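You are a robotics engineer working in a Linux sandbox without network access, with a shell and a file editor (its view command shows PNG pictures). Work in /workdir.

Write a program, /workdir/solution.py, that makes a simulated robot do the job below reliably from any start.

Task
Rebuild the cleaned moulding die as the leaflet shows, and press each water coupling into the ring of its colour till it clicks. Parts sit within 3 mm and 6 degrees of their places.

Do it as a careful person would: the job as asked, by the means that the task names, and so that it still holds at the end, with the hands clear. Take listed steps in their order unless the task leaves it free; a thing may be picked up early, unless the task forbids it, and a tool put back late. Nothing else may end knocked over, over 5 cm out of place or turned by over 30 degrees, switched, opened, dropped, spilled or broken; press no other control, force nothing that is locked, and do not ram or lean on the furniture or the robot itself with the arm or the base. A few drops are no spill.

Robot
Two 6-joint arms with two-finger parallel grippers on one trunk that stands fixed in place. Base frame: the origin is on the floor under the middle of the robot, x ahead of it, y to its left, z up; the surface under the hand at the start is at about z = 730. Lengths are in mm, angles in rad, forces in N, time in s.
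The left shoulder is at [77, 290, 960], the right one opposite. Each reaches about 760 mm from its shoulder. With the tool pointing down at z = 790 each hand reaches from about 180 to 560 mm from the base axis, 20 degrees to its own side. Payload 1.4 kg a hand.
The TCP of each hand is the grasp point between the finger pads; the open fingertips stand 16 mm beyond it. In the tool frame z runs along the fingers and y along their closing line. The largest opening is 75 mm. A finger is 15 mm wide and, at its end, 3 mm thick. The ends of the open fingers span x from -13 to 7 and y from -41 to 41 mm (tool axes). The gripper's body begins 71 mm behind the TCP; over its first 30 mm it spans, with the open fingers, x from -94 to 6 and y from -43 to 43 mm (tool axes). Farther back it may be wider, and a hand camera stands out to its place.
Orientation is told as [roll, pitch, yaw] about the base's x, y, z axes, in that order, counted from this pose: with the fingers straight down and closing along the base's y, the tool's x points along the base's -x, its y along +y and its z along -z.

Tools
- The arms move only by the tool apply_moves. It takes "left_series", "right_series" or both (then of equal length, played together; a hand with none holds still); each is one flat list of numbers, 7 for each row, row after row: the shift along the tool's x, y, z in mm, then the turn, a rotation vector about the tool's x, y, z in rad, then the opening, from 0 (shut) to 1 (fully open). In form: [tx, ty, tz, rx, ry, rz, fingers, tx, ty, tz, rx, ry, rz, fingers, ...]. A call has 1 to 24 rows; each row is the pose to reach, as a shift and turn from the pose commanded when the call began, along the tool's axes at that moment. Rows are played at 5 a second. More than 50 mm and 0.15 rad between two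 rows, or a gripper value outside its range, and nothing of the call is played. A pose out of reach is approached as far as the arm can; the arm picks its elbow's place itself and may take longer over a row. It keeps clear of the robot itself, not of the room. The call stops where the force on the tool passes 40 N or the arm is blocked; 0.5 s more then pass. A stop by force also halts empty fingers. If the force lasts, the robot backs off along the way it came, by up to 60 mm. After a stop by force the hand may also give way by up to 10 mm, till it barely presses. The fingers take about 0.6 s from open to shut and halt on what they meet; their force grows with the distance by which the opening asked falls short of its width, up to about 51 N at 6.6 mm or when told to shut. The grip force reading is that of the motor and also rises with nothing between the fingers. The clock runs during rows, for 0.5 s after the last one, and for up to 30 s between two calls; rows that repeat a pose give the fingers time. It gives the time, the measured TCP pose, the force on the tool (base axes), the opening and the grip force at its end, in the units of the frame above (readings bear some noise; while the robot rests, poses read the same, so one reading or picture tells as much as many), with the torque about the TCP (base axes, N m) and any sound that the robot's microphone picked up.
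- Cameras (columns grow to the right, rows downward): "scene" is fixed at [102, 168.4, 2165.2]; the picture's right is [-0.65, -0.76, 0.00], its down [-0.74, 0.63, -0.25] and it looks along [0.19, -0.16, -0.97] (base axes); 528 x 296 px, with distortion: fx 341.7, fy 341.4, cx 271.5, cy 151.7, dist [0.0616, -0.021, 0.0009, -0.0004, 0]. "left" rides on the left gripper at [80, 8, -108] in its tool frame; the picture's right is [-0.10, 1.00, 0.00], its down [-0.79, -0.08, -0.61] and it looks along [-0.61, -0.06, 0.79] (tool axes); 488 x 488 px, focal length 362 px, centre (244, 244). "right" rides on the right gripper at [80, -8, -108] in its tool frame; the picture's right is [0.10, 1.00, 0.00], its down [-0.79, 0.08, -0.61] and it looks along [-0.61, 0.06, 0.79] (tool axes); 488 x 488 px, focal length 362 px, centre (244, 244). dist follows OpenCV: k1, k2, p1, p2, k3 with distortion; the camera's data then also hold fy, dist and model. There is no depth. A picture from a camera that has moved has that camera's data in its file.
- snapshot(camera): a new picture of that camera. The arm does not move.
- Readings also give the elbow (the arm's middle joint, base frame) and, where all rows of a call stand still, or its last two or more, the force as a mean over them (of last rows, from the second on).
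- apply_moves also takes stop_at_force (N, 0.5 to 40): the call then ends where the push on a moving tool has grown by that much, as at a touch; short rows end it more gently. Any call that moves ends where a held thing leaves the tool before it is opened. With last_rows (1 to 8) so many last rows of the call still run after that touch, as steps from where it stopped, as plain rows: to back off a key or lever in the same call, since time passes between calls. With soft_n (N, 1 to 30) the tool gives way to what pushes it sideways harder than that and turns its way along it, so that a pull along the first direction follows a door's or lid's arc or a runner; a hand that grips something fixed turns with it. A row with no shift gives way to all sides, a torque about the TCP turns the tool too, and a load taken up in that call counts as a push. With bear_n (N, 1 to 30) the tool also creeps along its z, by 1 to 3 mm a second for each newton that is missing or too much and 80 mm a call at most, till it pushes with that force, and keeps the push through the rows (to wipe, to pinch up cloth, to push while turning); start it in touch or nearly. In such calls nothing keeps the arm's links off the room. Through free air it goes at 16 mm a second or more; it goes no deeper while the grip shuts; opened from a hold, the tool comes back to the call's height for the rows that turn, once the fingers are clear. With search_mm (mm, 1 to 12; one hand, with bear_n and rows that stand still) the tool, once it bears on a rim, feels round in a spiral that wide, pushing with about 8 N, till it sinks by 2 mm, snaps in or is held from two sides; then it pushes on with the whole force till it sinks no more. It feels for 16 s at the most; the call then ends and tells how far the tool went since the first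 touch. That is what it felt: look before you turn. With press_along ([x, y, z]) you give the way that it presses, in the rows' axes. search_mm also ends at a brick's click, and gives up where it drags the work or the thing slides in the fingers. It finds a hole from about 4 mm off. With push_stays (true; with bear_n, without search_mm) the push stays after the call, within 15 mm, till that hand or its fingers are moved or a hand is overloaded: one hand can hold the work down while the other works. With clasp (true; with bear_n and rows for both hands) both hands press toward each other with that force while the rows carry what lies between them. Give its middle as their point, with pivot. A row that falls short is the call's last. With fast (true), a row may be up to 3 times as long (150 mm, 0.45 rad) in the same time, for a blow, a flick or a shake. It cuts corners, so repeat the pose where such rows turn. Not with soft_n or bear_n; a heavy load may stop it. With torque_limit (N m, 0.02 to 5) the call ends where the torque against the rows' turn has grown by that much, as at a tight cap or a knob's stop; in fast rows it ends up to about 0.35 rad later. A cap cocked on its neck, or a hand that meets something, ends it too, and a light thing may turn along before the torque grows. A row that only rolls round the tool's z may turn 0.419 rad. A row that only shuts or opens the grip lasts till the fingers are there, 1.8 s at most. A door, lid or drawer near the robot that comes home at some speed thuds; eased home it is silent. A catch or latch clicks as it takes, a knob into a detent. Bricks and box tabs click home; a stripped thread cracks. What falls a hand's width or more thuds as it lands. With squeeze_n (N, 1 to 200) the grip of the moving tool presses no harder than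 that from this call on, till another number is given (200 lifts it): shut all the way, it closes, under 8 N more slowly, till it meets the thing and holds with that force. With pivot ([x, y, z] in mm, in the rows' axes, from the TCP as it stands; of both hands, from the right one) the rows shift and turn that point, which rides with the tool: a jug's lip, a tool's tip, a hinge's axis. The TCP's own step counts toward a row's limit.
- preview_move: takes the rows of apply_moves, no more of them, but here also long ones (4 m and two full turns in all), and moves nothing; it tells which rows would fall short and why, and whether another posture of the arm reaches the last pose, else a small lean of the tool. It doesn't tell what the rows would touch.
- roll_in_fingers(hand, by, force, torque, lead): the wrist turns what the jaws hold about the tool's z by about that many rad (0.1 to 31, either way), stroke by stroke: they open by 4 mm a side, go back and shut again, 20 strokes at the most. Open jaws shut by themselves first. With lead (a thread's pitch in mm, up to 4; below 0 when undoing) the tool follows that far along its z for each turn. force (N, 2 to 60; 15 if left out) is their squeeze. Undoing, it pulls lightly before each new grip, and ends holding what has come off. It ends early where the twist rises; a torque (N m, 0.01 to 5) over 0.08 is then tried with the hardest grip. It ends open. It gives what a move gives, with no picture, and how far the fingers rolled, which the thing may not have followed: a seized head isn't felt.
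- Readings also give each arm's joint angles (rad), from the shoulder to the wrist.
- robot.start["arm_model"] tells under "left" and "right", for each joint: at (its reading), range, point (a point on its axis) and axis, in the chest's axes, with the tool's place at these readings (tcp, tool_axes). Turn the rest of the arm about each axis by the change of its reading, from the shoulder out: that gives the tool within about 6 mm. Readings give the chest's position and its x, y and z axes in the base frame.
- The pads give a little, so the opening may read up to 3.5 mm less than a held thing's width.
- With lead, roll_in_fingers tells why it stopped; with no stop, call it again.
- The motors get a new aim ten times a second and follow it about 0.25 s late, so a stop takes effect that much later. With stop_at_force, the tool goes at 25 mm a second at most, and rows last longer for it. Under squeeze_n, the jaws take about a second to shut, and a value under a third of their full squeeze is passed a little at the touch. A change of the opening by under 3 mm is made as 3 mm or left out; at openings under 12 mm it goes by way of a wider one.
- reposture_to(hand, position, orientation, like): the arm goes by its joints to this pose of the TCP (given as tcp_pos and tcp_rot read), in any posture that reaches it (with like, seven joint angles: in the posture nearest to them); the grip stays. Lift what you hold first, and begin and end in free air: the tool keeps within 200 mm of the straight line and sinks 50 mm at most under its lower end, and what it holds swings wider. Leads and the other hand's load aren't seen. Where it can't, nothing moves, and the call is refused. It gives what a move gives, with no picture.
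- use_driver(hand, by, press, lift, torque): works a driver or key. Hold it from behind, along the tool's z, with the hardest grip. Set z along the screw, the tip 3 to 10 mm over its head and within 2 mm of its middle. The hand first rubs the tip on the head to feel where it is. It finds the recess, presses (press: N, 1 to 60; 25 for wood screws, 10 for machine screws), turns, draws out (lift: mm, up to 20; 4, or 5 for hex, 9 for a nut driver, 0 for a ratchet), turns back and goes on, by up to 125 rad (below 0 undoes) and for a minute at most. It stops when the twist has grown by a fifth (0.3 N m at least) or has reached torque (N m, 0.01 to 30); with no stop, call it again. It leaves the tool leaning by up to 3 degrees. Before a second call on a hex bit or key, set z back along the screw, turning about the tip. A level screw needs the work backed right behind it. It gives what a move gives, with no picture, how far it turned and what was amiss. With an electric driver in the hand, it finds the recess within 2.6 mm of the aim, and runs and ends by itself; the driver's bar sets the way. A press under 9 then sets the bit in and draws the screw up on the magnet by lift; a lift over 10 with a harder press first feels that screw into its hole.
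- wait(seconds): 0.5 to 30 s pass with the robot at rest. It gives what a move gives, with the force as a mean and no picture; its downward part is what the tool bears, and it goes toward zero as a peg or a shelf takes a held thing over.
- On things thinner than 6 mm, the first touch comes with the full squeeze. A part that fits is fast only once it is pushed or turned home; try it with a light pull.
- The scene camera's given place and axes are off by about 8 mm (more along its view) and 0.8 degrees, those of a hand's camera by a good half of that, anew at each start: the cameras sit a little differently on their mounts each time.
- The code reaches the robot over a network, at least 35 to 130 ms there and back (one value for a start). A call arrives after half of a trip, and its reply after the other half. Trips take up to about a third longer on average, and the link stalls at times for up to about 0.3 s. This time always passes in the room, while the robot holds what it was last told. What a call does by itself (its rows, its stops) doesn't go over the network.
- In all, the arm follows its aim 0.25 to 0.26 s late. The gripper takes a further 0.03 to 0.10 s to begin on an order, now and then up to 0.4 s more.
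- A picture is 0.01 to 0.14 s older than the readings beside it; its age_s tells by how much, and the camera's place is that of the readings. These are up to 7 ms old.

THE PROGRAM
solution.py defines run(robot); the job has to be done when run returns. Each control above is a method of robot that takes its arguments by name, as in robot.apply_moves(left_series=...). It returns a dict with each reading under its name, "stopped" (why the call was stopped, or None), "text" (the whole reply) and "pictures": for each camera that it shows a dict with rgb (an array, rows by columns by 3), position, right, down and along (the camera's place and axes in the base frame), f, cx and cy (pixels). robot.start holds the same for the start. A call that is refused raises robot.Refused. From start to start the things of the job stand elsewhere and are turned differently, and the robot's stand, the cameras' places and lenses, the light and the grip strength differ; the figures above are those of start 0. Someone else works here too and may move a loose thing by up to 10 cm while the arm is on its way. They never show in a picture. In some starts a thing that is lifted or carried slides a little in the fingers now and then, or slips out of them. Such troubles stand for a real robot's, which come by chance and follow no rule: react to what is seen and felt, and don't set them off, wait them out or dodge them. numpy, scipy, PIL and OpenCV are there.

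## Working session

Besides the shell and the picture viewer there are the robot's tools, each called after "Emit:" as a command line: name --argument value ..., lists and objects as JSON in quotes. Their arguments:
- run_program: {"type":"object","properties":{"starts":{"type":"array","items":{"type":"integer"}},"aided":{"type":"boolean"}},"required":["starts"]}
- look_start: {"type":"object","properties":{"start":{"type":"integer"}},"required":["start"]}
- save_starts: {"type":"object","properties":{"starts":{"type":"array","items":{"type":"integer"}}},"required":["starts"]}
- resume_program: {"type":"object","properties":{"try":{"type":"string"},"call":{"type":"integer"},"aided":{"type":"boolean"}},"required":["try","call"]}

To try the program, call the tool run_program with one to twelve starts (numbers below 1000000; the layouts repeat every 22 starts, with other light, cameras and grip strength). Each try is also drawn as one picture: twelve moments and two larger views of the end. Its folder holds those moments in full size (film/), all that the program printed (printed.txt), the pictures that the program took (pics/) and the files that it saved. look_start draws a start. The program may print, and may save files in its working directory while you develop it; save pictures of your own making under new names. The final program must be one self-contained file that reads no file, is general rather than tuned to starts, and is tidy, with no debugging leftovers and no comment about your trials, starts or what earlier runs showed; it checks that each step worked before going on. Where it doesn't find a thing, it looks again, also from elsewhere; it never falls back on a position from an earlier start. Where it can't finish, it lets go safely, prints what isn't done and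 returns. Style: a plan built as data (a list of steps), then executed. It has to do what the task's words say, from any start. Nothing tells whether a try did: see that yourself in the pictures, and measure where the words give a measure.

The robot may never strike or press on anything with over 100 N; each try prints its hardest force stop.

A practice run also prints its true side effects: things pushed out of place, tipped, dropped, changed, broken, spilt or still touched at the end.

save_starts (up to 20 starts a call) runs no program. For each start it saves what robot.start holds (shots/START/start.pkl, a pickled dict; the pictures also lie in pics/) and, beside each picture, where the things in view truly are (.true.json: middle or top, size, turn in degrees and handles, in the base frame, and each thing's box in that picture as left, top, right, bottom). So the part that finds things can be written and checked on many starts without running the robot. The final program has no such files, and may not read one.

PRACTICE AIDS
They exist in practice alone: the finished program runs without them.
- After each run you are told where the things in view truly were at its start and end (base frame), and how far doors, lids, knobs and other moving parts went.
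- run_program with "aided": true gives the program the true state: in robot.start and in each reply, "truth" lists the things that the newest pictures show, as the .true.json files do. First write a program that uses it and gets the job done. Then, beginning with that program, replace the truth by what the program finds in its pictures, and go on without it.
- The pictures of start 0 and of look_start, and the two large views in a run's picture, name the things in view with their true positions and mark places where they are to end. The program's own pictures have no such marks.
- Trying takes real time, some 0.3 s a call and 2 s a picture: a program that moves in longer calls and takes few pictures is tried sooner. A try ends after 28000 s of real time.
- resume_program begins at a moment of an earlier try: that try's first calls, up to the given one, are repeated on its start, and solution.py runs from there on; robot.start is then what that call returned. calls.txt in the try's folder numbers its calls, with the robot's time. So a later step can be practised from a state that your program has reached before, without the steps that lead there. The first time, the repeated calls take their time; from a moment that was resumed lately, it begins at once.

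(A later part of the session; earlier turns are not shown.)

```bash
cd /workdir && cat src/a_geom.py src/b_arm.py src/c_solids.py src/d_bench.py src/d_parts.py
```

```text
import contextlib
import functools
import itertools
from collections import Counter
from dataclasses import dataclass

import cv2
import numpy as np
from scipy.optimize import least_squares
from scipy.spatial.transform import Rotation

# ----------------------------------------------------------------- geometry
# Frames are 4 x 4 matrices; most helpers also take stacks of them.

EX, EY, EZ = np.eye(3)
DOWN = np.diag([-1.0, 1.0, -1.0])


def norm(v):
    return np.linalg.norm(v, axis=-1)


def unit(v):
    v = np.asarray(v, float)
    return v / np.maximum(norm(v), 1e-12)[..., None]


def cross(a, b):
    a, b = np.asarray(a), np.asarray(b)
    return a[..., [1, 2, 0]] * b[..., [2, 0, 1]] - a[..., [2, 0, 1]] * b[..., [1, 2, 0]]


def wrap(angle, period=2 * np.pi):
    return (angle + period / 2) % period - period / 2


def turn(w):
    """Rotation matrix of a rotation vector."""
    w = np.asarray(w, float)
    if w.ndim == 1:
        return cv2.Rodrigues(w)[0]
    return Rotation.from_rotvec(w.reshape(-1, 3)).as_matrix().reshape(w.shape + (3,))


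def about(axis, angle):
    return turn(np.asarray(angle, float)[..., None] * axis)


def turn_of(R):
    """Rotation vector of a rotation matrix."""
    return Rotation.from_matrix(R).as_rotvec()


def frame(R=np.eye(3), p=(0, 0, 0)):
    R, p = np.asarray(R), np.asarray(p)
    T = np.zeros(np.broadcast_shapes(R.shape[:-2], p.shape[:-1]) + (4, 4))
    T[..., :3, :3], T[..., :3, 3], T[..., 3, 3] = R, p, 1
    return T


def inv(T):
    R = np.swapaxes(T[..., :3, :3], -1, -2)
    return frame(R, -(R @ T[..., :3, 3:])[..., 0])


def apply(T, points):
    """Points given in T's axes, in outer axes."""
    points = np.asarray(points, float)
    offset = T[..., :3, 3] if T.ndim == 2 or points.ndim == 1 else T[..., None, :3, 3]
    return points @ np.swapaxes(T[..., :3, :3], -1, -2) + offset


def nudged(T, x):
    """T shifted by x[:3] and turned by x[3:] about its own origin, both in outer axes."""
    return frame(turn(x[..., 3:6]) @ T[..., :3, :3], T[..., :3, 3] + x[..., :3])


def shifted(T, d):
    return frame(T[..., :3, :3], T[..., :3, 3] + d)


def difference(A, B):
    """The nudge that takes B to A."""
    spin = turn_of(A[..., :3, :3] @ np.swapaxes(B[..., :3, :3], -1, -2))
    return np.concatenate([A[..., :3, 3] - B[..., :3, 3], spin], -1)


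def nearest_rotation(M):
    u, _, v = np.linalg.svd(M)
    return u @ v


def swing(a, b):
    """The least rotation that takes direction a to direction b."""
    axis = cross(a, b)
    return about(unit(axis) if norm(axis) > 1e-9 else unit(cross(a, [0.3, 0.9, 0.1])), np.arctan2(norm(axis), a @ b))


def tool_axes(heading, lean=0.0, roll=0.0):
    """Fingers down, the camera looking along heading; lean swings the fingertips forward."""
    return about(EZ, heading) @ about(-EY, lean) @ about(EX, roll) @ DOWN


def combinations(*ranges):
    """Every combination of the values, as one flat array for each range."""
    return [a.ravel() for a in np.meshgrid(*ranges, indexing="ij")]


# --------------------------------------------------------------- kinematics

JOINTS = [0, 1, 3, 4, 5, 6]
STIFFNESS = np.array([80.0, 80.0, 80.0, 10.0, 10.0, 10.0])     # N m / rad
OPENING = 75.0


class Chain:
    """An arm as its motors read it, in the base frame."""

    def __init__(self, start, side):
        model = start["arm_model"][side]
        chest = frame(nearest_rotation(np.array(start["chest axes"], float).T), start["chest position"])
        self.at = np.array(model["at"])[JOINTS]
        self.low, self.high = np.array(model["range"])[JOINTS].T
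        self.points = apply(chest, np.array(model["point"])[JOINTS])
        self.axes = unit(np.array(model["axis"])[JOINTS]) @ chest[:3, :3].T
        self.tool = chest @ frame(nearest_rotation(np.array(model["tool_axes"]).T), model["tcp"])
        tool, points, axes = self.links(np.array([0, 0, np.pi / 2, np.pi / 2, np.pi / 2, 0]))
        self.sign = -np.sign(axes[0, 2])
        self.shoulder = np.r_[points[0, :2], points[1, 2]]
        self.offset, self.upper = points[1, 0] - points[0, 0], points[2, 2] - points[1, 2]
        forearm = points[3] - points[2]
        self.fore, self.crook = norm(forearm), np.arctan2(forearm[2], forearm[0])
        self.drop = points[3, 2] - points[4, 2]
        self.wrist = apply(inv(tool), points[3] - self.drop * EZ)

    def links(self, q):
        """The tool's frame, and a point and a direction for each joint's axis."""
        T, points, axes = frame(p=0 * q[..., :3]), [], []
        for i, (point, axis) in enumerate(zip(self.points, self.axes)):
            points.append(apply(T, point))
            axes.append(T[..., :3, :3] @ axis)
            R = T[..., :3, :3] @ about(axis, q[..., i] - self.at[i])
            T = frame(R, points[-1] - R @ point)
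        return T @ self.tool, np.stack(points, -2), np.stack(axes, -2)

    def forward(self, q):
        return self.links(q)[0]

    def jacobian(self, q):
        T, points, axes = self.links(q)
        return np.vstack([cross(axes, T[:3, 3] - points).T, axes.T])

    def give(self, q, point):
        """How far (rad) the joints give under a newton that hangs on a point of the tool."""
        T, points, axes = self.links(q)
        return cross(axes, apply(T, point)[..., None, :] - points)[..., 2] * 1e-3 / STIFFNESS

    def inverse(self, T):
        """Joint angles for a tool frame (elbow up); out of reach the elbow comes out stretched."""
        wrist = apply(T, self.wrist) - self.shoulder
        azimuth = np.arctan2(wrist[..., 1], wrist[..., 0])
        M = about(-EZ, azimuth) @ T[..., :3, :3] @ DOWN
        pitch, side = np.arctan2(M[..., 0, 2], M[..., 2, 2]), -np.arcsin(np.clip(M[..., 1, 2], -1, 1))
        out = norm(wrist[..., :2]) - self.offset + self.drop * np.sin(pitch)
        up = wrist[..., 2] + self.drop * np.cos(pitch)
        bend = (out ** 2 + up ** 2 - self.upper ** 2 - self.fore ** 2) / (2 * self.upper * self.fore)
        bend = np.arccos(np.clip(bend, -1, 1))
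        lift = np.arctan2(out, up) - np.arctan2(self.fore * np.sin(bend), self.upper + self.fore * np.cos(bend))
        elbow = bend + self.crook
        return np.stack([-self.sign * azimuth, lift, elbow, pitch + np.pi - lift - elbow,
                         np.pi / 2 + self.sign * side, self.sign * np.arctan2(M[..., 1, 0], M[..., 1, 1])], -1)

    def margin(self, q):
        """How far (rad) a posture is from the nearest end of a joint or from a stretched elbow."""
        ends = np.minimum(q - self.low, self.high - q).min(-1)
        return np.minimum(ends, (q[..., 2] - self.crook - 0.3) / 2)

    def weight_torques(self, q):
        """Rough gravity torques (N m); they bend the joints beyond what the motors read."""
        T, points, axes = self.links(q)
        weights = np.array([0, 1.5, 1.0, 0.5, 0.4, 0.7])[:, None] * 9.81e-3
        middles = np.concatenate([(points[..., :-1, :] + points[..., 1:, :]) / 2, apply(T, [[-35, 0, -100]])], -2)
        outer = np.triu(np.ones((6, 6)))
        return (cross(outer @ (weights * middles) - outer @ weights * points, -EZ) * axes).sum(-1)


class Calibration:
    """Where tool and camera truly are for given joint readings, learnt from pictures of the die.

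    Unknowns: joint offsets, the place of the arm's foot, the camera's mount, sag and play.
    The readings are zeroed at a middle pose, so joint offsets do not shift the tool there.
    """

    SPREAD = np.r_[0.01, 0.015, 0.015, 0.1, 0.04, 0.05, 25, 25, 4, 0.012, 0.015, 0.03, [6.0] * 3, [0.007] * 3,
                   1e-4, 0.001, 0.003, 0.007, 0.01, 0.003, [0.0012] * 6]

    def __init__(self, chain, mount, base):
        self.chain, self.nominal, self.base = chain, mount, base
        middle = chain.inverse(frame(DOWN, [390, chain.shoulder[1], 790]))
        self.zeroing = chain.jacobian(middle)[:3]
        self.x = np.zeros(len(self.SPREAD))
        self.samples, self.mounts = [], []
        self.local = np.eye(4)      # what the latest picture adds to the model, for the moves that follow it

    def foot(self, x):
        middle = frame(p=self.chain.points[0])
        return self.base @ nudged(middle, x[6:12]) @ inv(middle)

    def mount(self, x=None):
        return nudged(self.nominal, (self.x if x is None else x)[12:18])

    def model(self, q, trend, torques, x):
        bent = q + x[:6] + x[18:24] * torques + x[24:30] * trend
        return self.foot(x) @ shifted(self.chain.forward(bent), -self.zeroing @ x[:6])

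    def tool(self, q, trend=0.0):
        return self.local @ self.model(q, trend, self.chain.weight_torques(q), self.x)

    def joints(self, tool):
        """The readings at which the tool truly stands at this frame."""
        true = inv(self.local @ self.foot(self.x)) @ tool
        q = self.chain.inverse(shifted(true, self.zeroing @ self.x[:6])) - self.x[:6]
        return q - self.x[18:24] * self.chain.weight_torques(q)

    def margin(self, tool):
        """The joints' room (rad) at this frame: both the true angles and the readings need it."""
        true = inv(self.foot(self.x)) @ tool
        read = self.chain.inverse(shifted(true, self.zeroing @ self.x[:6])) - self.x[:6]
        return np.minimum(self.chain.margin(self.chain.inverse(true)), self.chain.margin(read))

    def learn(self, q, trend, camera, covariance):
        """Adds a measured camera frame with the covariance of its nudge."""
        slack = np.eye(6)
        slack[:3, 3:] = -np.cross(np.eye(3), 150 * camera[:3, 2]).T
        noise = covariance + slack @ np.diag([0.35] * 3 + [0.0013] * 3) ** 2 @ slack.T
        self.samples.append((q, trend, camera, np.linalg.inv(np.linalg.cholesky(noise))))
        self.fit()

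    def learn_mount(self, mount, covariance):
        """Adds a measured frame of the camera on the tool."""
        noise = covariance + np.diag([0.15] * 3 + [0.001] * 3) ** 2
        self.mounts.append((mount, np.linalg.inv(np.linalg.cholesky(noise))))
        self.fit()

    def fit(self):
        q, trend, cameras, whiten = (np.array(column) for column in zip(*self.samples))
        torques = self.chain.weight_torques(q)

        def misfit(z):
            x = z * self.SPREAD
            misses = whiten @ difference(self.model(q, trend, torques, x) @ self.mount(x), cameras)[..., None]
            rows = np.concatenate([misses.ravel()] + [w @ difference(self.mount(x), m) for m, w in self.mounts])
            return np.r_[rows / (1 + (rows / 4) ** 2) ** 0.25, z]

        self.x = least_squares(misfit, self.x / self.SPREAD, max_nfev=15, ftol=1e-4).x * self.SPREAD


# ------------------------------------------------------------------- shapes
# A shape's origin is its middle and its z points up when it is fitted.
# An outline is a pair of arrays: points on edges, and the edges' directions there.

def rectangle(x, y, z, length, width, pitch=5.0):
    points, tangents = [], []
    for along, across, a, b in ((EX, EY, length, width), (EY, EX, width, length)):
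        n = max(3, int(a / pitch))
        t = ((np.arange(n) + 0.5) / n - 0.5) * (a - 2)
        for sign in (-1, 1):
            points.append([x, y, z] + t[:, None] * along + sign * b / 2 * across)
            tangents.append(np.tile(along, (n, 1)))
    return np.vstack(points), np.vstack(tangents)


def circle(x, y, z, r, n=16):
    a = np.arange(n) * 2 * np.pi / n
    return np.c_[x + r * np.cos(a), y + r * np.sin(a), z + 0 * a], np.c_[-np.sin(a), np.cos(a), 0 * a]


def line(a, b, pitch):
    a, b = np.asarray(a, float), np.asarray(b, float)
    n = max(1, round(norm(b - a) / pitch))
    return a + (np.arange(n)[:, None] + 0.5) / n * (b - a), np.tile(unit(b - a), (n, 1))


def joined(outlines):
    return tuple(np.concatenate(column) for column in zip(*outlines))


def steps(low, high, pitch):
    return np.linspace(low, high, max(2, int(np.ceil(abs(high - low) / pitch)) + 1))


class Box:
    """A block; holes are (x, y, radius) in its top, and its lower edges may be chamfered."""

    def __init__(self, size, colour, holes=(), chamfer=0.0):
        self.half, self.holes = np.array(size) / 2, holes
        self.height, self.reach = size[2], norm(self.half)
        x, y, z = self.half
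        levels = [(0, z), (0, chamfer - z)] + [(chamfer, -z)] * (chamfer > 0)
        rims = np.array([[[a * (x - inset), b * (y - inset), level] for a, b in ((1, 1), (1, -1), (-1, -1), (-1, 1))]
                         for inset, level in levels])
        pairs = [(rim[i - 1], rim[i]) for rim in rims for i in range(4)] + list(zip(rims[0], rims[1]))
        pitch = max(3.0, max(size) / 25)
        self.edges = joined([line(a, b, pitch) for a, b in pairs] + [circle(a, b, z, r, 12) for a, b, r in holes])
        self.corners = rims.reshape(-1, 3)
        sides = [EX, EY, -EX, -EY]
        self.normals = unit(sides + [EZ, -EZ] + [side - EZ for side in sides] * (chamfer > 0))
        self.offsets = (self.corners @ self.normals.T).max(0)
        points = np.column_stack(combinations(*[np.linspace(2.5 - h, h - 2.5, n) for h, n in zip(self.half, (4, 4, 3))]))
        self.core = points, [colour] * len(points)
        points = np.column_stack(combinations(*[(-h - 4, -0.6 * h, 0.6 * h, h + 4) for h in self.half]))
        points = points[(np.abs(points) > self.half).sum(1) == 1]
        self.halo = points, [colour] * len(points)

    def distance(self, points):
        beyond = np.abs(points) - self.half
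        return norm(np.maximum(beyond, 0)) + np.minimum(beyond.max(-1), 0)

    def span(self, origins, rays, shrink=0.0):
        """Where rays enter and leave the block, in multiples of their length."""
        closing = rays @ self.normals.T
        closing = np.where(np.abs(closing) < 1e-9, 1e-9, closing)
        meeting = (self.offsets - shrink - origins @ self.normals.T) / closing
        return np.where(closing < 0, meeting, -np.inf).max(-1), np.where(closing > 0, meeting, np.inf).min(-1)

    def hides(self, eye, points):
        enter, leave = self.span(points, eye - points, 0.1)
        return (enter < leave) & (leave > 0) & (enter < 1)

    def outline(self, eye):
        points, tangents = self.edges
        seen = ~self.hides(eye, points)
        return points[seen], tangents[seen]

    def skin(self, pitch):
        faces = []
        for i in range(3):
            ranges = [(-h, h) if j == i else steps(-h, h, pitch) for j, h in enumerate(self.half)]
            faces.append(np.column_stack(combinations(*ranges)))
        return np.vstack(faces)


class Turned:
    """A round part; its profile lists (height, radius, colour from there on) from the bottom up."""

    def __init__(self, profile, bore=0.0):
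        self.height = profile[-1][0]
        self.z = np.array([p[0] for p in profile]) - self.height / 2 + 1e-6 * np.arange(len(profile))
        self.r = np.array([p[1] for p in profile], float)
        self.colours = [p[2] for p in profile[:-1]]
        self.reach = np.hypot(self.z, self.r).max()
        self.half = np.array([self.r.max(), self.r.max(), self.height / 2])
        rims = [circle(0, 0, z, r, int(8 + 1.6 * r)) for z, r in zip(self.z, self.r)]
        self.edges = joined(rims + [circle(0, 0, z, bore, 10) for z in self.z[[0, -1]] if bore])
        flanks = [line([r0, 0, z0], [r1, 0, z1], 2.0)
                  for z0, z1, r0, r1 in zip(self.z, self.z[1:], self.r, self.r[1:]) if z1 - z0 > 1.5]
        self.flanks = joined(flanks)
        self.corners = joined([circle(0, 0, z, r, 32) for z, r in zip(self.z, self.r)])[0]
        levels = np.linspace(2 - self.half[2], self.half[2] - 2, 12)
        points = joined([circle(0, 0, z, 0.8 * self.radius(z) - 1.8, 4) for z in levels])[0]
        self.core = self.painted(points)
        ends = [circle(0, 0, z + 5 * np.sign(z), 2, 3) for z in self.z[[0, -1]]]
        self.halo = self.painted(joined([circle(0, 0, z, self.radius(z) + 3.5, 5) for z in levels] + ends)[0])

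    def painted(self, points):
        return points, [self.colours[i - 1] for i in np.searchsorted(self.z[:-1], points[:, 2]).clip(1)]

    def radius(self, z):
        return np.interp(z, self.z, self.r)

    def distance(self, points):
        ends = np.abs(points[..., 2]) - self.height / 2
        return np.maximum(norm(points[..., :2]) - self.radius(points[..., 2]), ends)

    def hides(self, eye, points):
        rays = unit(eye - points)
        middle = -(points * rays).sum(-1)
        room = self.reach ** 2 + middle ** 2 - (points ** 2).sum(-1)
        near = (room > 0) & (middle > -np.sqrt(np.abs(room)))
        root = np.sqrt(room[near])
        first, last = np.maximum(middle[near] - root, 0), middle[near] + root
        along = first[:, None] + (last - first)[:, None] * np.linspace(0.1, 1, 20) ** 1.5
        hidden = np.zeros(len(points), bool)
        hidden[near] = (self.distance(points[near, None] + along[..., None] * rays[near, None]) < -0.15).any(1)
        return hidden

    def outline(self, eye):
        (r, _, z), (dr, _, dz) = self.flanks[0].T, self.flanks[1].T
        cosine = (r + dr / dz * (eye[2] - z)) / max(norm(eye[:2]), 1e-6)
        pieces, grazed = [self.edges], np.abs(cosine) < 0.98
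        for sign in (-1, 1):
            angle = np.arctan2(eye[1], eye[0]) + sign * np.arccos(np.clip(cosine, -1, 1))
            c, s = np.cos(angle), np.sin(angle)
            pieces.append((np.c_[r * c, r * s, z][grazed], np.c_[dr * c, dr * s, dz][grazed]))
        points, tangents = joined(pieces)
        seen = ~self.hides(eye, points)
        return points[seen], tangents[seen]

    def skin(self, pitch):
        path = np.c_[np.r_[0, self.r, 0], self.z[[0, *range(len(self.z)), -1]]]
        rings = np.vstack([a + steps(0, 1, pitch / norm(b - a))[:, None] * (b - a) for a, b in zip(path, path[1:])])
        return np.vstack([circle(0, 0, z, r, int(2 * np.pi * r / pitch) + 3)[0] for r, z in rings])


class Thing:
    """A shape at a place in the world."""

    def __init__(self, shape, pose, name=""):
        self.shape, self.pose, self.name = shape, pose, name

    @property
    def middle(self):
        return self.pose[:3, 3]

    def distance(self, points):
        return self.shape.distance(apply(inv(self.pose), points))

    def hides(self, eye, points):
        back = inv(self.pose)
        return self.shape.hides(apply(back, eye), apply(back, points))

    def outline(self, eye):
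        points, tangents = self.shape.outline(apply(inv(self.pose), eye))
        return apply(self.pose, points), tangents @ self.pose[:3, :3].T


class Heights:
    """How high things stand, seen from above in cells of a millimetre."""

    CORNER, SIZE = np.array([-340, -720]), np.array([780, 1440])

    def __init__(self, cells):
        self.cells = cells

    @classmethod
    def table(cls):
        return cls(np.full(cls.SIZE, TABLE, np.float32))

    @classmethod
    def index(cls, points):
        cell = np.clip(np.rint(points[..., :2] - cls.CORNER).astype(int), 0, cls.SIZE - 1)
        return cell[..., 0], cell[..., 1]

    def at(self, points):
        return self.cells[self.index(points)]

    def plus(self, things):
        cells = self.cells.copy()
        for thing in things:
            if isinstance(thing.shape, Turned):
                points = apply(thing.pose, thing.shape.skin(0.7))
                np.maximum.at(cells, self.index(points), points[:, 2])
                continue
            corners = np.rint(apply(thing.pose, thing.shape.corners))
            x, y = combinations(*[np.arange(c.min(), c.max() + 1) for c in corners.T[:2]])
            points = np.c_[x, y, 0 * x]
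            enter, leave = thing.shape.span(apply(inv(thing.pose), points), thing.pose[2, :3], -0.01)
            np.maximum.at(cells, self.index(points[enter < leave]), leave[enter < leave])
        return Heights(cells)

    def grown(self, radius):
        size = 2 * radius + 1
        kernel = cv2.getStructuringElement(cv2.MORPH_ELLIPSE if radius < 8 else cv2.MORPH_RECT, (size, size))
        return Heights(cv2.dilate(self.cells, kernel))

    def headroom(self, points):
        """How far the lowest of each set of points is above what stands under it."""
        return (points[..., 2] - self.at(points)).min(-1)


# ------------------------------------------------------- the die and its bench
# The world frame is the die's: origin in the middle of its top, x towards the rings, z up.

BENCH_HEIGHT = 730.0
MAT, TABLE = -35.0, -43.0
RINGS = [("blue", 58, 60), ("red", 58, 20), ("red", 58, -20), ("blue", 58, -60)]
PILLAR_HOLES = [(x, y, 9.3 if x < 0 < y else 7.2) for x in (56, -56) for y in (108, -108)]
LABEL = (-61, -54)
LEAFLET_TILT = np.radians(60.3)


def standing(shape, x, y, z, name=""):
    return Thing(shape, frame(p=[x, y, z + shape.height / 2]), name)


DIE = standing(Box((160, 260, 35), "grey"), 0, 0, MAT)
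BOARD = standing(Box((319, 840, 8), "mat"), -30, 0, TABLE)
STICKER = standing(Box((16, 114, 0.2), "white"), -178, 0, MAT)
RACKS = [standing(Box((86, 146, 16), "white", [(x, y, 3.7) for x in (-30, 30) for y in (-60, 0, 60)]), 20, 290, MAT),
         standing(Box((27, 177, 13), "white", [(0, y, 4.4) for y in (-75, -25, 25, 75)]), -20, -285, MAT),
         standing(Box((30, 30, 19), "white", [(0, 0, 5.9)]), -105, -215, MAT)]
RACKS += [standing(Box((2 * r + 18, 2 * r + 18, 21), "white", [(0, 0, r - 0.1)]), 60, y, MAT)
          for y, r in ((-210, 7), (-260, 7), (-310, 9), (-360, 7))]


def die_outline(filled=()):
    """The edges on the die's top, but for those of the places that are filled."""
    marks = [((0, y), rectangle(0, y, 0, 45, 45)) for y in (-60, 0, 60)]
    marks += [((0, y), rectangle(0, y, 0, 33, 19, 4)) for y in (-108, 108)]
    marks += [((x, y), circle(x, y, 0, r)) for x, y, r in PILLAR_HOLES]
    marks += [((-54, 0), circle(-54, 0, 0, 6.3))]
    free = [edge for at, edge in marks if all(norm(np.subtract(at, f[:2])) > 8 for f in filled)]
    rings = [circle(x + 0.2, y, 0, 11.25, 20) for _, x, y in RINGS]
    return joined([rectangle(0, 0, 0, 160, 260), rectangle(*LABEL, 0, 18, 48)] + rings + free)


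def top_edges(thing):
    x, y, z = thing.middle + thing.shape.half[2] * EZ
    rim = rectangle(x, y, z, *2 * thing.shape.half[:2], 6 + thing.shape.reach / 60)
    return joined([rim] + [circle(x + dx, y + dy, z, r, 12) for dx, dy, r in thing.shape.holes])


def landmarks(filled=()):
    return joined([die_outline(filled)] + [top_edges(thing) for thing in RACKS + [BOARD]])


def pin(length, colour):
    return Turned([(0, 2.3, colour), (1.8, 3.6, colour), (15, 3.6, colour), (15, 6, colour), (length - 4, 6, colour),
                   (length, 4.5, colour)])


def pillar(r):
    return Turned([(0, r - 1.5, "grey"), (1.6, r - 0.15, "grey"), (20, r - 0.15, "grey"), (20, r + 3.4, "grey"),
                   (24, r + 3.4, "grey"), (24, r + 1, "grey"), (66, r + 1, "grey"), (72, r - 1.5, "grey")])


def coupling(colour):
    return Turned([(0, 3, "brass"), (1.5, 4.2, "brass"), (12, 4.2, colour), (12, 8.4, colour), (28, 8.4, "brass"),
                   (28, 4.5, "brass"), (34, 4.5, "brass"), (34, 5.5, "brass"), (37, 5.5, "brass"), (38, 4.5, "brass")], 2.5)


def insert(colour):
    return Box((44, 44, 30), colour, [(-12, 0, 4.1), (12, 0, 4.1)], 1.8)


SPRUE = Turned([(0, 4.5, "brass"), (1.3, 5.6, "brass"), (18, 5.6, "brass"), (18, 14, "brass"), (30, 14, "brass"),
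                (31, 13.3, "brass")], 2.6)

# In the order in which they are easiest to tell from everything else.
SHAPES = {"copper insert": insert("copper"), "brass insert": insert("brass"), "steel insert": insert("grey"),
          "lock block": Box((31.5, 17.5, 29.8), "black", (), 1.9), "sprue bush": SPRUE,
          "blue water coupling": coupling("blue"), "red water coupling": coupling("red"),
          "guide pillar": pillar(7), "thick guide pillar": pillar(9),
          "tall core pin": pin(47, "black"), "short core pin": pin(33, "grey")}


def weight(shape):
    """Roughly, in newtons."""
    if isinstance(shape, Box):
        return 8e-5 * np.prod(2 * shape.half)
    return 8e-5 * np.pi * np.diff(shape.z) @ (shape.r[1:] * shape.r[:-1])
```

```bash
cd /workdir && cat src/e_hand.py src/f_view.py src/g_fit.py src/g_votes.py
```

```text
# ------------------------------------------------------------------ the hand
# In tool axes; y is counted outwards from the pad.

FINGER_EDGE = np.array([[6.7, 24.1, -54.3], [6.7, 6.9, -13.4], [6.7, 3.7, 4.7], [6.7, 2.0, 13.6], [5.5, -0.2, 14.1],
                        [-4.6, -0.25, 14.0], [-17.8, -0.05, 0.4], [-31.0, 0.2, -19.1], [-42.0, 0.0, -44.3]])
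FINGER_TIP, FINGER_FRONT = 15.5, 7.0


def finger_back(z):
    """How far the blade of a finger spreads away from the camera."""
    return np.interp(z, [-44, -39, -28, 0, FINGER_TIP], [-95, -70, -50, -19, -4.5])


def finger_points():
    points = []
    for z in (FINGER_TIP, 10, 3, -6, -17, -28, -39, -44, -55):
        thickness = np.interp(z, [-54, -13, 0, FINGER_TIP], [25, 7.5, 5.2, 3])
        for x in steps(finger_back(z), FINGER_FRONT, np.interp(z, [-44, 3], [15, 6])):
            points += [[x, y, z] for y in (0, thickness)]
    return np.array(points)


FINGER = finger_points()
PALM = np.column_stack(combinations(steps(-104, 14, 15), steps(-55, 55, 14), [-58]))
WRIST = np.column_stack(combinations([-110, -44, 22], [-65, 0, 65], [-110, -180, -250]))


def both_fingers(points, gap):
    return [(points + [0, gap / 2, 0]) * [1, side, 1] for side in (-1, 1)]


def body_points(mount):
    """Points on the outside of the gripper's body and its camera."""
    camera = apply(mount, np.column_stack(combinations([-16, 0, 16], [-16, 0, 16], [4, -28])))
    stalk = np.column_stack(combinations(steps(10, 80, 12), [-12, 12], [-118]))
    return np.vstack([PALM, WRIST, camera, stalk])


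def hand_points(gap, mount):
    return np.vstack(both_fingers(FINGER, gap) + [body_points(mount)])


def finger_outline():
    edge = joined([line(a, b, 1.5) for a, b in zip(FINGER_EDGE, FINGER_EDGE[1:])])
    points, tangents = (column[edge[0][:, 2] > -36] for column in edge)
    return np.vstack(both_fingers(points, OPENING)), np.vstack(both_fingers(tangents, 0))


def hand_cover(gap, front_only):
    """Patches, in tool axes, that together cover what the hand hides from its camera.

    Only the fingers' fronts can hide a part that is between them.
    """
    front = [[FINGER_FRONT, 0, z] for z in (14.3, -54)]
    tip, root = np.vstack([FINGER_EDGE[1:5], front]), np.vstack([FINGER_EDGE[:2], front[1], [7, 0, -13.4]])
    base = [[7, 26, -54], [7, 26, -75], [7, 0, -75], [7, 0, -54], [-20, 0, -75]]
    patches = [tip, root] + ([] if front_only else [np.vstack([FINGER_EDGE[4:], [[-42, 0, -70]], front]), base])
    rail = np.column_stack(combinations([-20, 14], [-70, 70], [-64, -85]))
    return [side for patch in patches for side in both_fingers(np.array(patch), gap)] + [rail]


# ----------------------------------------------------------------- pictures

def picture_frame(picture):
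    axes = np.c_[picture["right"], picture["down"], picture["along"]]
    return frame(nearest_rotation(axes), picture["position"])


def sample(image, pixels):
    pixels = np.asarray(pixels, np.float32)
    flat = pixels.reshape(-1, 2)
    count = len(flat)
    grid = np.concatenate([flat, np.zeros((-count % 512 or 512, 2), np.float32)]).reshape(-1, 512, 2)
    values = cv2.remap(image, grid, None, cv2.INTER_LINEAR)
    return values.reshape((-1,) + image.shape[2:])[:count].reshape(pixels.shape[:-1] + image.shape[2:])


class Lens:
    """A hand camera's optics, and which of its pixels the hand leaves free."""

    def __init__(self, picture):
        self.f, self.centre = picture["f"], np.array([picture["cx"], picture["cy"]], float)
        self.size, self.gain = np.shape(picture["rgb"])[:2], np.ones(3)

    def project(self, local):
        return self.centre + self.f * local[..., :2] / np.maximum(local[..., 2:], 1.0)

    def free(self, mount, gap, front_only=False):
        mask = np.zeros(self.size, np.uint8)
        mask[3:-3, 3:-3] = 1
        for patch in hand_cover(gap, front_only):
            pixels = np.clip(self.project(apply(inv(mount), patch)), -3000, 3000)
            cv2.fillConvexPoly(mask, cv2.convexHull(np.rint(pixels).astype(np.int32)), 0)
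        return cv2.erode(mask, np.ones((3, 3) if front_only else (7, 7), np.uint8)).astype(np.float32)


class View:
    """A hand camera's picture with the camera's frame in the world."""

    def __init__(self, rgb, lens, camera, free):
        self.rgb, self.lens, self.camera, self.free = rgb, lens, camera, free
        self.smooth = cv2.GaussianBlur(np.asarray(rgb, np.float32), (0, 0), 0.8)
        self.tones = 40 * np.log(self.smooth + 25)

    @property
    def eye(self):
        return self.camera[:3, 3]

    def project(self, points, camera=None):
        camera = self.camera if camera is None else camera
        return self.lens.project((points - camera[:3, 3]) @ camera[:3, :3])

    def rays(self, pixels):
        flat = (np.asarray(pixels, float) - self.lens.centre) / self.lens.f
        return unit(np.concatenate([flat, np.ones_like(flat[..., :1])], -1)) @ self.camera[:3, :3].T

    def ground(self, pixels, z):
        rays = self.rays(pixels)
        return self.eye + rays * ((z - self.eye[2]) / np.minimum(rays[..., 2], -1e-3))[..., None]

    def sees(self, points, blockers=()):
        seen = sample(self.free, self.project(points)) > 0.99
        for thing in blockers:
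            seen[seen] = ~thing.hides(self.eye, points[seen])
        return seen

    def normals(self, points, tangents):
        pixels = self.project(points)
        along = unit(self.project(points + 0.1 * tangents) - pixels)
        return pixels, np.c_[along[:, 1], -along[:, 0]]

    def edges(self, pixels, normals, reach, least=1.0):
        """For each pixel, the offset along its normal to the likeliest edge, and its strength."""
        offsets = np.arange(-reach - 1, reach + 1.01, 0.5)
        across = pixels[:, None] + normals[:, None] * offsets[:, None]
        side = (normals[:, ::-1] * [-1, 1])[:, None]
        profile = sample(self.tones, [across + k * side for k in (-1.2, 0, 1.2)]).mean(0)
        slope = norm(profile[:, 2:] - profile[:, :-2])
        before, here, after = slope[:, :-2], slope[:, 1:-1], slope[:, 2:]
        peaks = (here >= before) & (here > after) & (here > least)
        merit = peaks * np.sqrt(np.minimum(here, 12)) * np.exp(-0.5 * (offsets[2:-2] / (0.8 * reach)) ** 2)
        pick = np.arange(len(pixels)), merit.argmax(1)
        a, b, c = before[pick], here[pick], after[pick]
        found = offsets[2:-2][pick[1]] + 0.25 * (a - c) / np.minimum(a - 2 * b + c, -1e-6)
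        return np.where(peaks[pick], found, 0.0), b * peaks[pick]

    def slopes(self, points, normals, pivot):
        """How far pixels move along their normals when the points are nudged about a pivot."""
        R = self.camera[:3, :3]
        local = (points - self.eye) @ R
        depth = local[:, 2:]
        pull = np.c_[normals, -(normals * local[:, :2]).sum(1, keepdims=True) / depth] * self.lens.f / depth
        pull = pull @ R.T
        return np.c_[pull, cross(points - pivot, pull)]


def robust_step(J, offsets, scale, stiffness, drift, noise=0.5):
    """The nudge that explains the offsets, outliers aside, against a prior; and its information."""
    x = np.zeros(J.shape[1])
    for _ in range(6):
        weights = 1 / (1 + ((offsets - J @ x) / scale) ** 2) ** 2 / noise ** 2
        information = (J.T * weights) @ J + stiffness
        x = np.linalg.solve(information, (J.T * weights) @ offsets - stiffness @ drift)
    return x, information


def align_camera(view, outline, reaches, spread=(15.0, 0.08), blockers=()):
    """Moves the view's camera till the outline lies on edges: (points matched, share, covariance)."""
    points, tangents = outline
    first = view.camera
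    stiffness = np.diag(np.repeat(spread, 3) ** -2.0)
    for reach in reaches:
        seen = view.sees(points, blockers)
        if seen.sum() < 20:
            return 0, 0.0, None
        pixels, normals = view.normals(points[seen], tangents[seen])
        offsets, strength = view.edges(pixels, normals, reach, 1.5)
        J = -view.slopes(points[seen], normals, view.eye)
        found = strength > 0
        x, information = robust_step(J[found], offsets[found], reach / 2.5, stiffness, difference(view.camera, first))
        view.camera = nudged(view.camera, x)
    matched = found & (np.abs(offsets - J @ x) < 0.6)
    return int(matched.sum()), float(matched.mean()), np.linalg.inv(information)


def colour_spots(view):
    hue, saturation, value = np.moveaxis(cv2.cvtColor(view.smooth / 255, cv2.COLOR_RGB2HSV), -1, 0)
    masks = {"blue": (hue > 205) & (hue < 255) & (saturation > 0.3),
             "red": ((hue < 16) | (hue > 340)) & (saturation > 0.42),
             "yellow": (hue > 44) & (hue < 80) & (saturation > 0.38)}
    spots = []
    for colour, mask in masks.items():
        count, _, stats, middles = cv2.connectedComponentsWithStats((mask & (value > 0.22)).astype(np.uint8))
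        spots += [(colour, middles[i]) for i in range(1, count) if 30 < stats[i, 4] < 9000]
    return spots


def find_die(view):
    """Corrects a camera frame whose height and tilt are roughly right; gives the covariance, or None."""
    marks = RINGS + [("yellow", *LABEL)]
    wanted = np.array([complex(x, y) for _, x, y in marks])
    spots = colour_spots(view)
    places = np.array([complex(*view.ground(pixel, 0.0)[:2]) for _, pixel in spots])
    alike = [[i for i, spot in enumerate(spots) if spot[0] == mark[0]] for mark in marks]
    guesses = {}
    for a, b in ((0, 1), (1, 2), (2, 3), (0, 2), (1, 3)):
        for i, j in ((i, j) for i in alike[a] for j in alike[b] if i != j):
            ratio = (places[j] - places[i]) / (wanted[b] - wanted[a])
            if not 0.6 < abs(ratio) < 1.6:
                continue
            pairs = []
            for k, options in enumerate(alike):
                misses = np.abs(places[options] - places[i] - ratio * (wanted[k] - wanted[a]))
                if options and misses.min() < (45 if k == 4 else 11):
                    pairs.append((k, options[misses.argmin()]))
            if len(pairs) >= 3:
                guesses[tuple(pairs)] = np.angle(ratio), places[i] - ratio * wanted[a]
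    first, best = view.camera, (0, None, view.camera)
    for pairs, (angle, origin) in sorted(guesses.items(), key=lambda g: -len(g[0]))[:6]:
        rough = inv(frame(turn(EZ * angle), [origin.real, origin.imag, 0])) @ first
        points = np.array([[*marks[k][1:], 0.0] for k, _ in pairs])
        pixels = np.array([spots[i][1] for _, i in pairs])
        x = least_squares(lambda x: np.r_[(view.project(points, nudged(rough, x)) - pixels).ravel() / 2,
                                          x / [80, 80, 15, 0.1, 0.1, 0.3]],
                          np.zeros(6), loss="soft_l1", x_scale=[1, 1, 1, 0.004, 0.004, 0.004]).x
        view.camera = nudged(rough, x)
        count, share, covariance = align_camera(view, die_outline(), (14, 10, 7, 5, 3, 2, 2))
        if share > 0.5 and count > max(best[0], 150):
            best = count, covariance, view.camera
    view.camera = best[2]
    return best[1]



# ------------------------------------------------------------- finding parts

def best_views(views, thing, blockers, count):
    """The views that show most of a thing, and most sharply."""
    points = apply(thing.pose, thing.shape.core[0][::5])
    worth = np.array([view.sees(points).mean() / norm(view.eye - thing.middle) for view in views])
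    order = [i for i in np.argsort(-worth)[:2 * count] if worth[i] > 0]
    for i in order:
        worth[i] = views[i].sees(points, in_the_way(views[i], thing, blockers)).mean() / norm(views[i].eye - thing.middle)
    return [views[i] for i in sorted(order, key=lambda i: -worth[i])[:count] if worth[i] > 0]


def in_the_way(view, thing, blockers):
    """The blockers that come near the line of sight to a thing."""
    line_of_sight = thing.middle + steps(0, 1, 0.03)[:, None] ** 2 * (view.eye - thing.middle)
    return [b for b in blockers if b is not thing and b.distance(line_of_sight).min() < thing.shape.reach + 8]


def fit_thing(thing, views, blockers, reaches, spread):
    """Moves a thing till its outline lies on edges in the views: (points matched, share, covariance)."""
    first, stiffness = thing.pose, np.diag(np.asarray(spread, float) ** -2)
    hiding = [in_the_way(view, thing, blockers) for view in views]
    for reach in reaches:
        rows = []
        for view, others in zip(views, hiding):
            points, tangents = thing.outline(view.eye)
            seen = view.sees(points, others)
            if seen.sum() > 5:
                pixels, normals = view.normals(points[seen], tangents[seen])
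                tolerance = np.full(len(pixels), max(0.7, 0.45 * view.lens.f / norm(view.eye - thing.middle)))
                rows.append((view.slopes(points[seen], normals, thing.middle), *view.edges(pixels, normals, reach, 1.5), tolerance))
        if not rows:
            return 0, 0.0, None
        J, offsets, strength, tolerance = joined(rows)
        found = strength > 0
        x, information = robust_step(J[found], offsets[found], reach / 2.5, stiffness, difference(thing.pose, first), 1.0)
        thing.pose = nudged(thing.pose, x)
    matched = found & (np.abs(offsets - J @ x) < tolerance)
    return int(matched.sum()), float(matched.mean()), np.linalg.inv(information)


def scan(thing, views, blockers, turns, shifts):
    """Of a thing's pose turned and shifted in these ways, the one whose outline lies best on edges."""
    scores = np.zeros((len(turns), len(shifts)))
    poses = frame(turns @ thing.pose[:3, :3], thing.middle)
    for view in views:
        others, weight = in_the_way(view, thing, blockers), 200 / norm(view.eye - thing.middle)
        moves = view.project(thing.middle + shifts) - view.project(thing.middle)
        for pose, score in zip(poses, scores):
            points, tangents = (column[::2] for column in Thing(thing.shape, pose).outline(view.eye))
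            seen = view.sees(points, others)
            if seen.sum() > 5:
                pixels, normals = view.normals(points[seen], tangents[seen])
                sides = [sample(view.tones, moves[:, None] + pixels + k * normals) for k in (-1.7, 1.7)]
                score += weight * (np.sqrt(np.minimum(norm(sides[0] - sides[1]), 20)) - 1.5).sum(1)
    i, j = np.unravel_index(scores.argmax(), scores.shape)
    return shifted(poses[i], shifts[j])


# ------------------------------------------------------- colours seen in space

UNSEEN, FLOOR, OTHER = 0, 1, 2
COLOURS = {"grey": 3, "black": 4, "brass": 5, "copper": 6, "red": 7, "blue": 8}
MAT_COLOUR = np.array([68, 90, 95.5])
TINTS = [(FLOOR, -0.25, 0.06), (FLOOR, 0.15, -0.27), (FLOOR, 0.19, -0.36), (FLOOR, -0.34, -0.2), (3, -0.04, -0.02),
         (5, 0.17, -0.7), (5, -0.05, -0.65), (6, 0.45, -0.42), (7, 0.9, -0.15), (8, -0.35, 0.45)]


def balance(views):
    """Sets the colour gain of the views' camera from the mat."""
    x, y = combinations(steps(-180, 120, 10), steps(-410, 410, 10))
    points = np.c_[x, y, 0 * x + MAT]
    seen = [sample(view.smooth, view.project(points[view.sees(points, [DIE] + RACKS)])) for view in views]
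    views[0].lens.gain = MAT_COLOUR / np.median(np.vstack(seen), 0)


def silhouette(view, things):
    mask = np.zeros(view.lens.size, np.uint8)
    for thing in things:
        local = apply(inv(view.camera) @ thing.pose, thing.shape.edges[0])
        local = local[local[:, 2] > 20]
        if len(local) > 2:
            cv2.fillConvexPoly(mask, cv2.convexHull(np.rint(view.lens.project(local)).astype(np.int32)), 1)
    return cv2.dilate(mask, np.ones((5, 5), np.uint8)) > 0


def labels(view, plain=(), printed=()):
    """Each pixel's colour; grey counts for nothing on the plain things, nor any colour on the printed ones."""
    rgb = view.smooth * view.lens.gain.astype(np.float32)
    tone = np.log(rgb + 8)
    red, blue = tone[..., 0] - tone[..., 1], tone[..., 2] - tone[..., 1]
    nearest = np.argmin([(red - a) ** 2 + (blue - b) ** 2 for _, a, b in TINTS], 0)
    label = np.array([tint[0] for tint in TINTS], np.uint8)[nearest]
    label[(rgb.max(-1) < 46) & (label <= COLOURS["grey"])] = COLOURS["black"]
    label[silhouette(view, plain) & (label == COLOURS["grey"]) | silhouette(view, printed) & (label != FLOOR)] = OTHER
    return label * (view.free > 0.5)


class Votes:
    """For each cell of space and each colour: how well the views agree that the colour is there."""

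    def __init__(self, views, low, high, pitch, plain=(), printed=()):
        self.low, self.pitch = np.array(low, float), pitch
        self.size = np.ceil((np.array(high) - low) / pitch).astype(int) + 1
        packed = np.zeros(self.size[[2, 0, 1]], np.uint64)
        bits = np.uint64(1) << np.arange(9, dtype=np.uint64) * np.uint64(7)
        bits[UNSEEN] = 0
        for view in views:
            label, (cx, cy) = labels(view, plain, printed), view.lens.centre
            P = np.array([[view.lens.f, 0, cx], [0, view.lens.f, cy], [0, 0, 1]]) @ inv(view.camera)[:3]
            for k, layer in enumerate(packed):
                H = np.c_[P[:, 1] * pitch, P[:, 0] * pitch, P @ [*self.low[:2], self.low[2] + k * pitch, 1]]
                seen = cv2.warpPerspective(label, H, layer.shape[::-1], flags=cv2.WARP_INVERSE_MAP | cv2.INTER_NEAREST)
                depth = H[2, 0] * np.arange(layer.shape[1]) + H[2, 1] * np.arange(layer.shape[0])[:, None] + H[2, 2]
                layer += bits[seen * ((depth > 40) & (depth < 520))]
        counts = [(packed >> np.uint64(7 * i)).astype(np.uint8) & 127 for i in range(9)]
        rest = 0.3 * sum(counts) + 1.2 * counts[FLOOR] + 1
        self.share = {name: (counts[i] / (0.7 * counts[i] + rest)).astype(np.float16) for name, i in COLOURS.items()}
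        self.floor = (counts[FLOOR] / (sum(counts) + 0.5)).astype(np.float16)

    def cells(self, points):
        index = np.clip(np.rint((points - self.low) / self.pitch).astype(int), 0, self.size - 1)
        return index[..., 2], index[..., 0], index[..., 1]

    def agreement(self, shape, poses):
        """How well a shape at each pose is filled with its colours and has none of them round it."""
        scores = []
        for colour in set(shape.core[1]):
            inner, outer = (self.share[colour][self.cells(apply(poses, points[np.array(names) == colour]))]
                            for points, names in (shape.core, shape.halo))
            scores.append(inner.mean(-1, dtype=np.float32) - outer.mean(-1, dtype=np.float32))
        return (np.min(scores, 0) + np.mean(scores, 0)) / 2


def find_face(votes, width, height, xs, ys, headings):
    """The frame at the foot of a wide thing's near face, x pointing into it, and how clearly it stands out."""
    inner = [[5, y, 0] for y in steps(8 - width / 2, width / 2 - 8, 30)]
    outer = [[-5, y, 0] for _, y, _ in inner]
    for x, side in zip(*combinations(steps(5, 45, 4), [-1, 1])):
        inner.append([x, side * (width / 2 - 5), height])
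        outer.append([x, side * (width / 2 + 5), height])
    x, y, heading = combinations(xs, ys, headings)
    faces = frame(about(EZ, heading), np.c_[x, y, 0 * x + TABLE])
    contrast = (votes.floor[votes.cells(apply(faces, outer))] - votes.floor[votes.cells(apply(faces, inner))]).mean(1)
    return faces[contrast.argmax()], contrast.max()


def find_furniture(views):
    """The leaflet on its stand behind the mat and the case beside it, as far as they are there."""
    votes = Votes(views, [-300, -720, TABLE + 1], [420, 720, TABLE + 31], 3.0)
    wanted = [("leaflet", Box((297, 420, 4), "grey"), frame(turn(-LEAFLET_TILT * EY), [3, 0, 5]) @ frame(p=[148.5, 0, -2]),
               0, steps(120, 340, 4), steps(-400, 400, 5), steps(-0.4, 0.4, 0.025)),
              ("case", Box((226, 306, 30), "grey"), frame(p=[113, 0, 15]),
               30, steps(-140, 70, 5), steps(-560, -425, 4), steps(-0.3, 0.3, 0.025) - np.pi / 2)]
    found = []
    for name, shape, offset, *ranges in wanted:
        face, contrast = find_face(votes, 2 * shape.half[1], *ranges)
        if contrast > 0.15:
            found.append(Thing(shape, face @ offset, name))
            fit_thing(found[-1], views, [DIE], (12, 9, 7, 5, 3, 2), [8, 8, 0.3, 0.001, 0.001, 0.02])
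    return found
```

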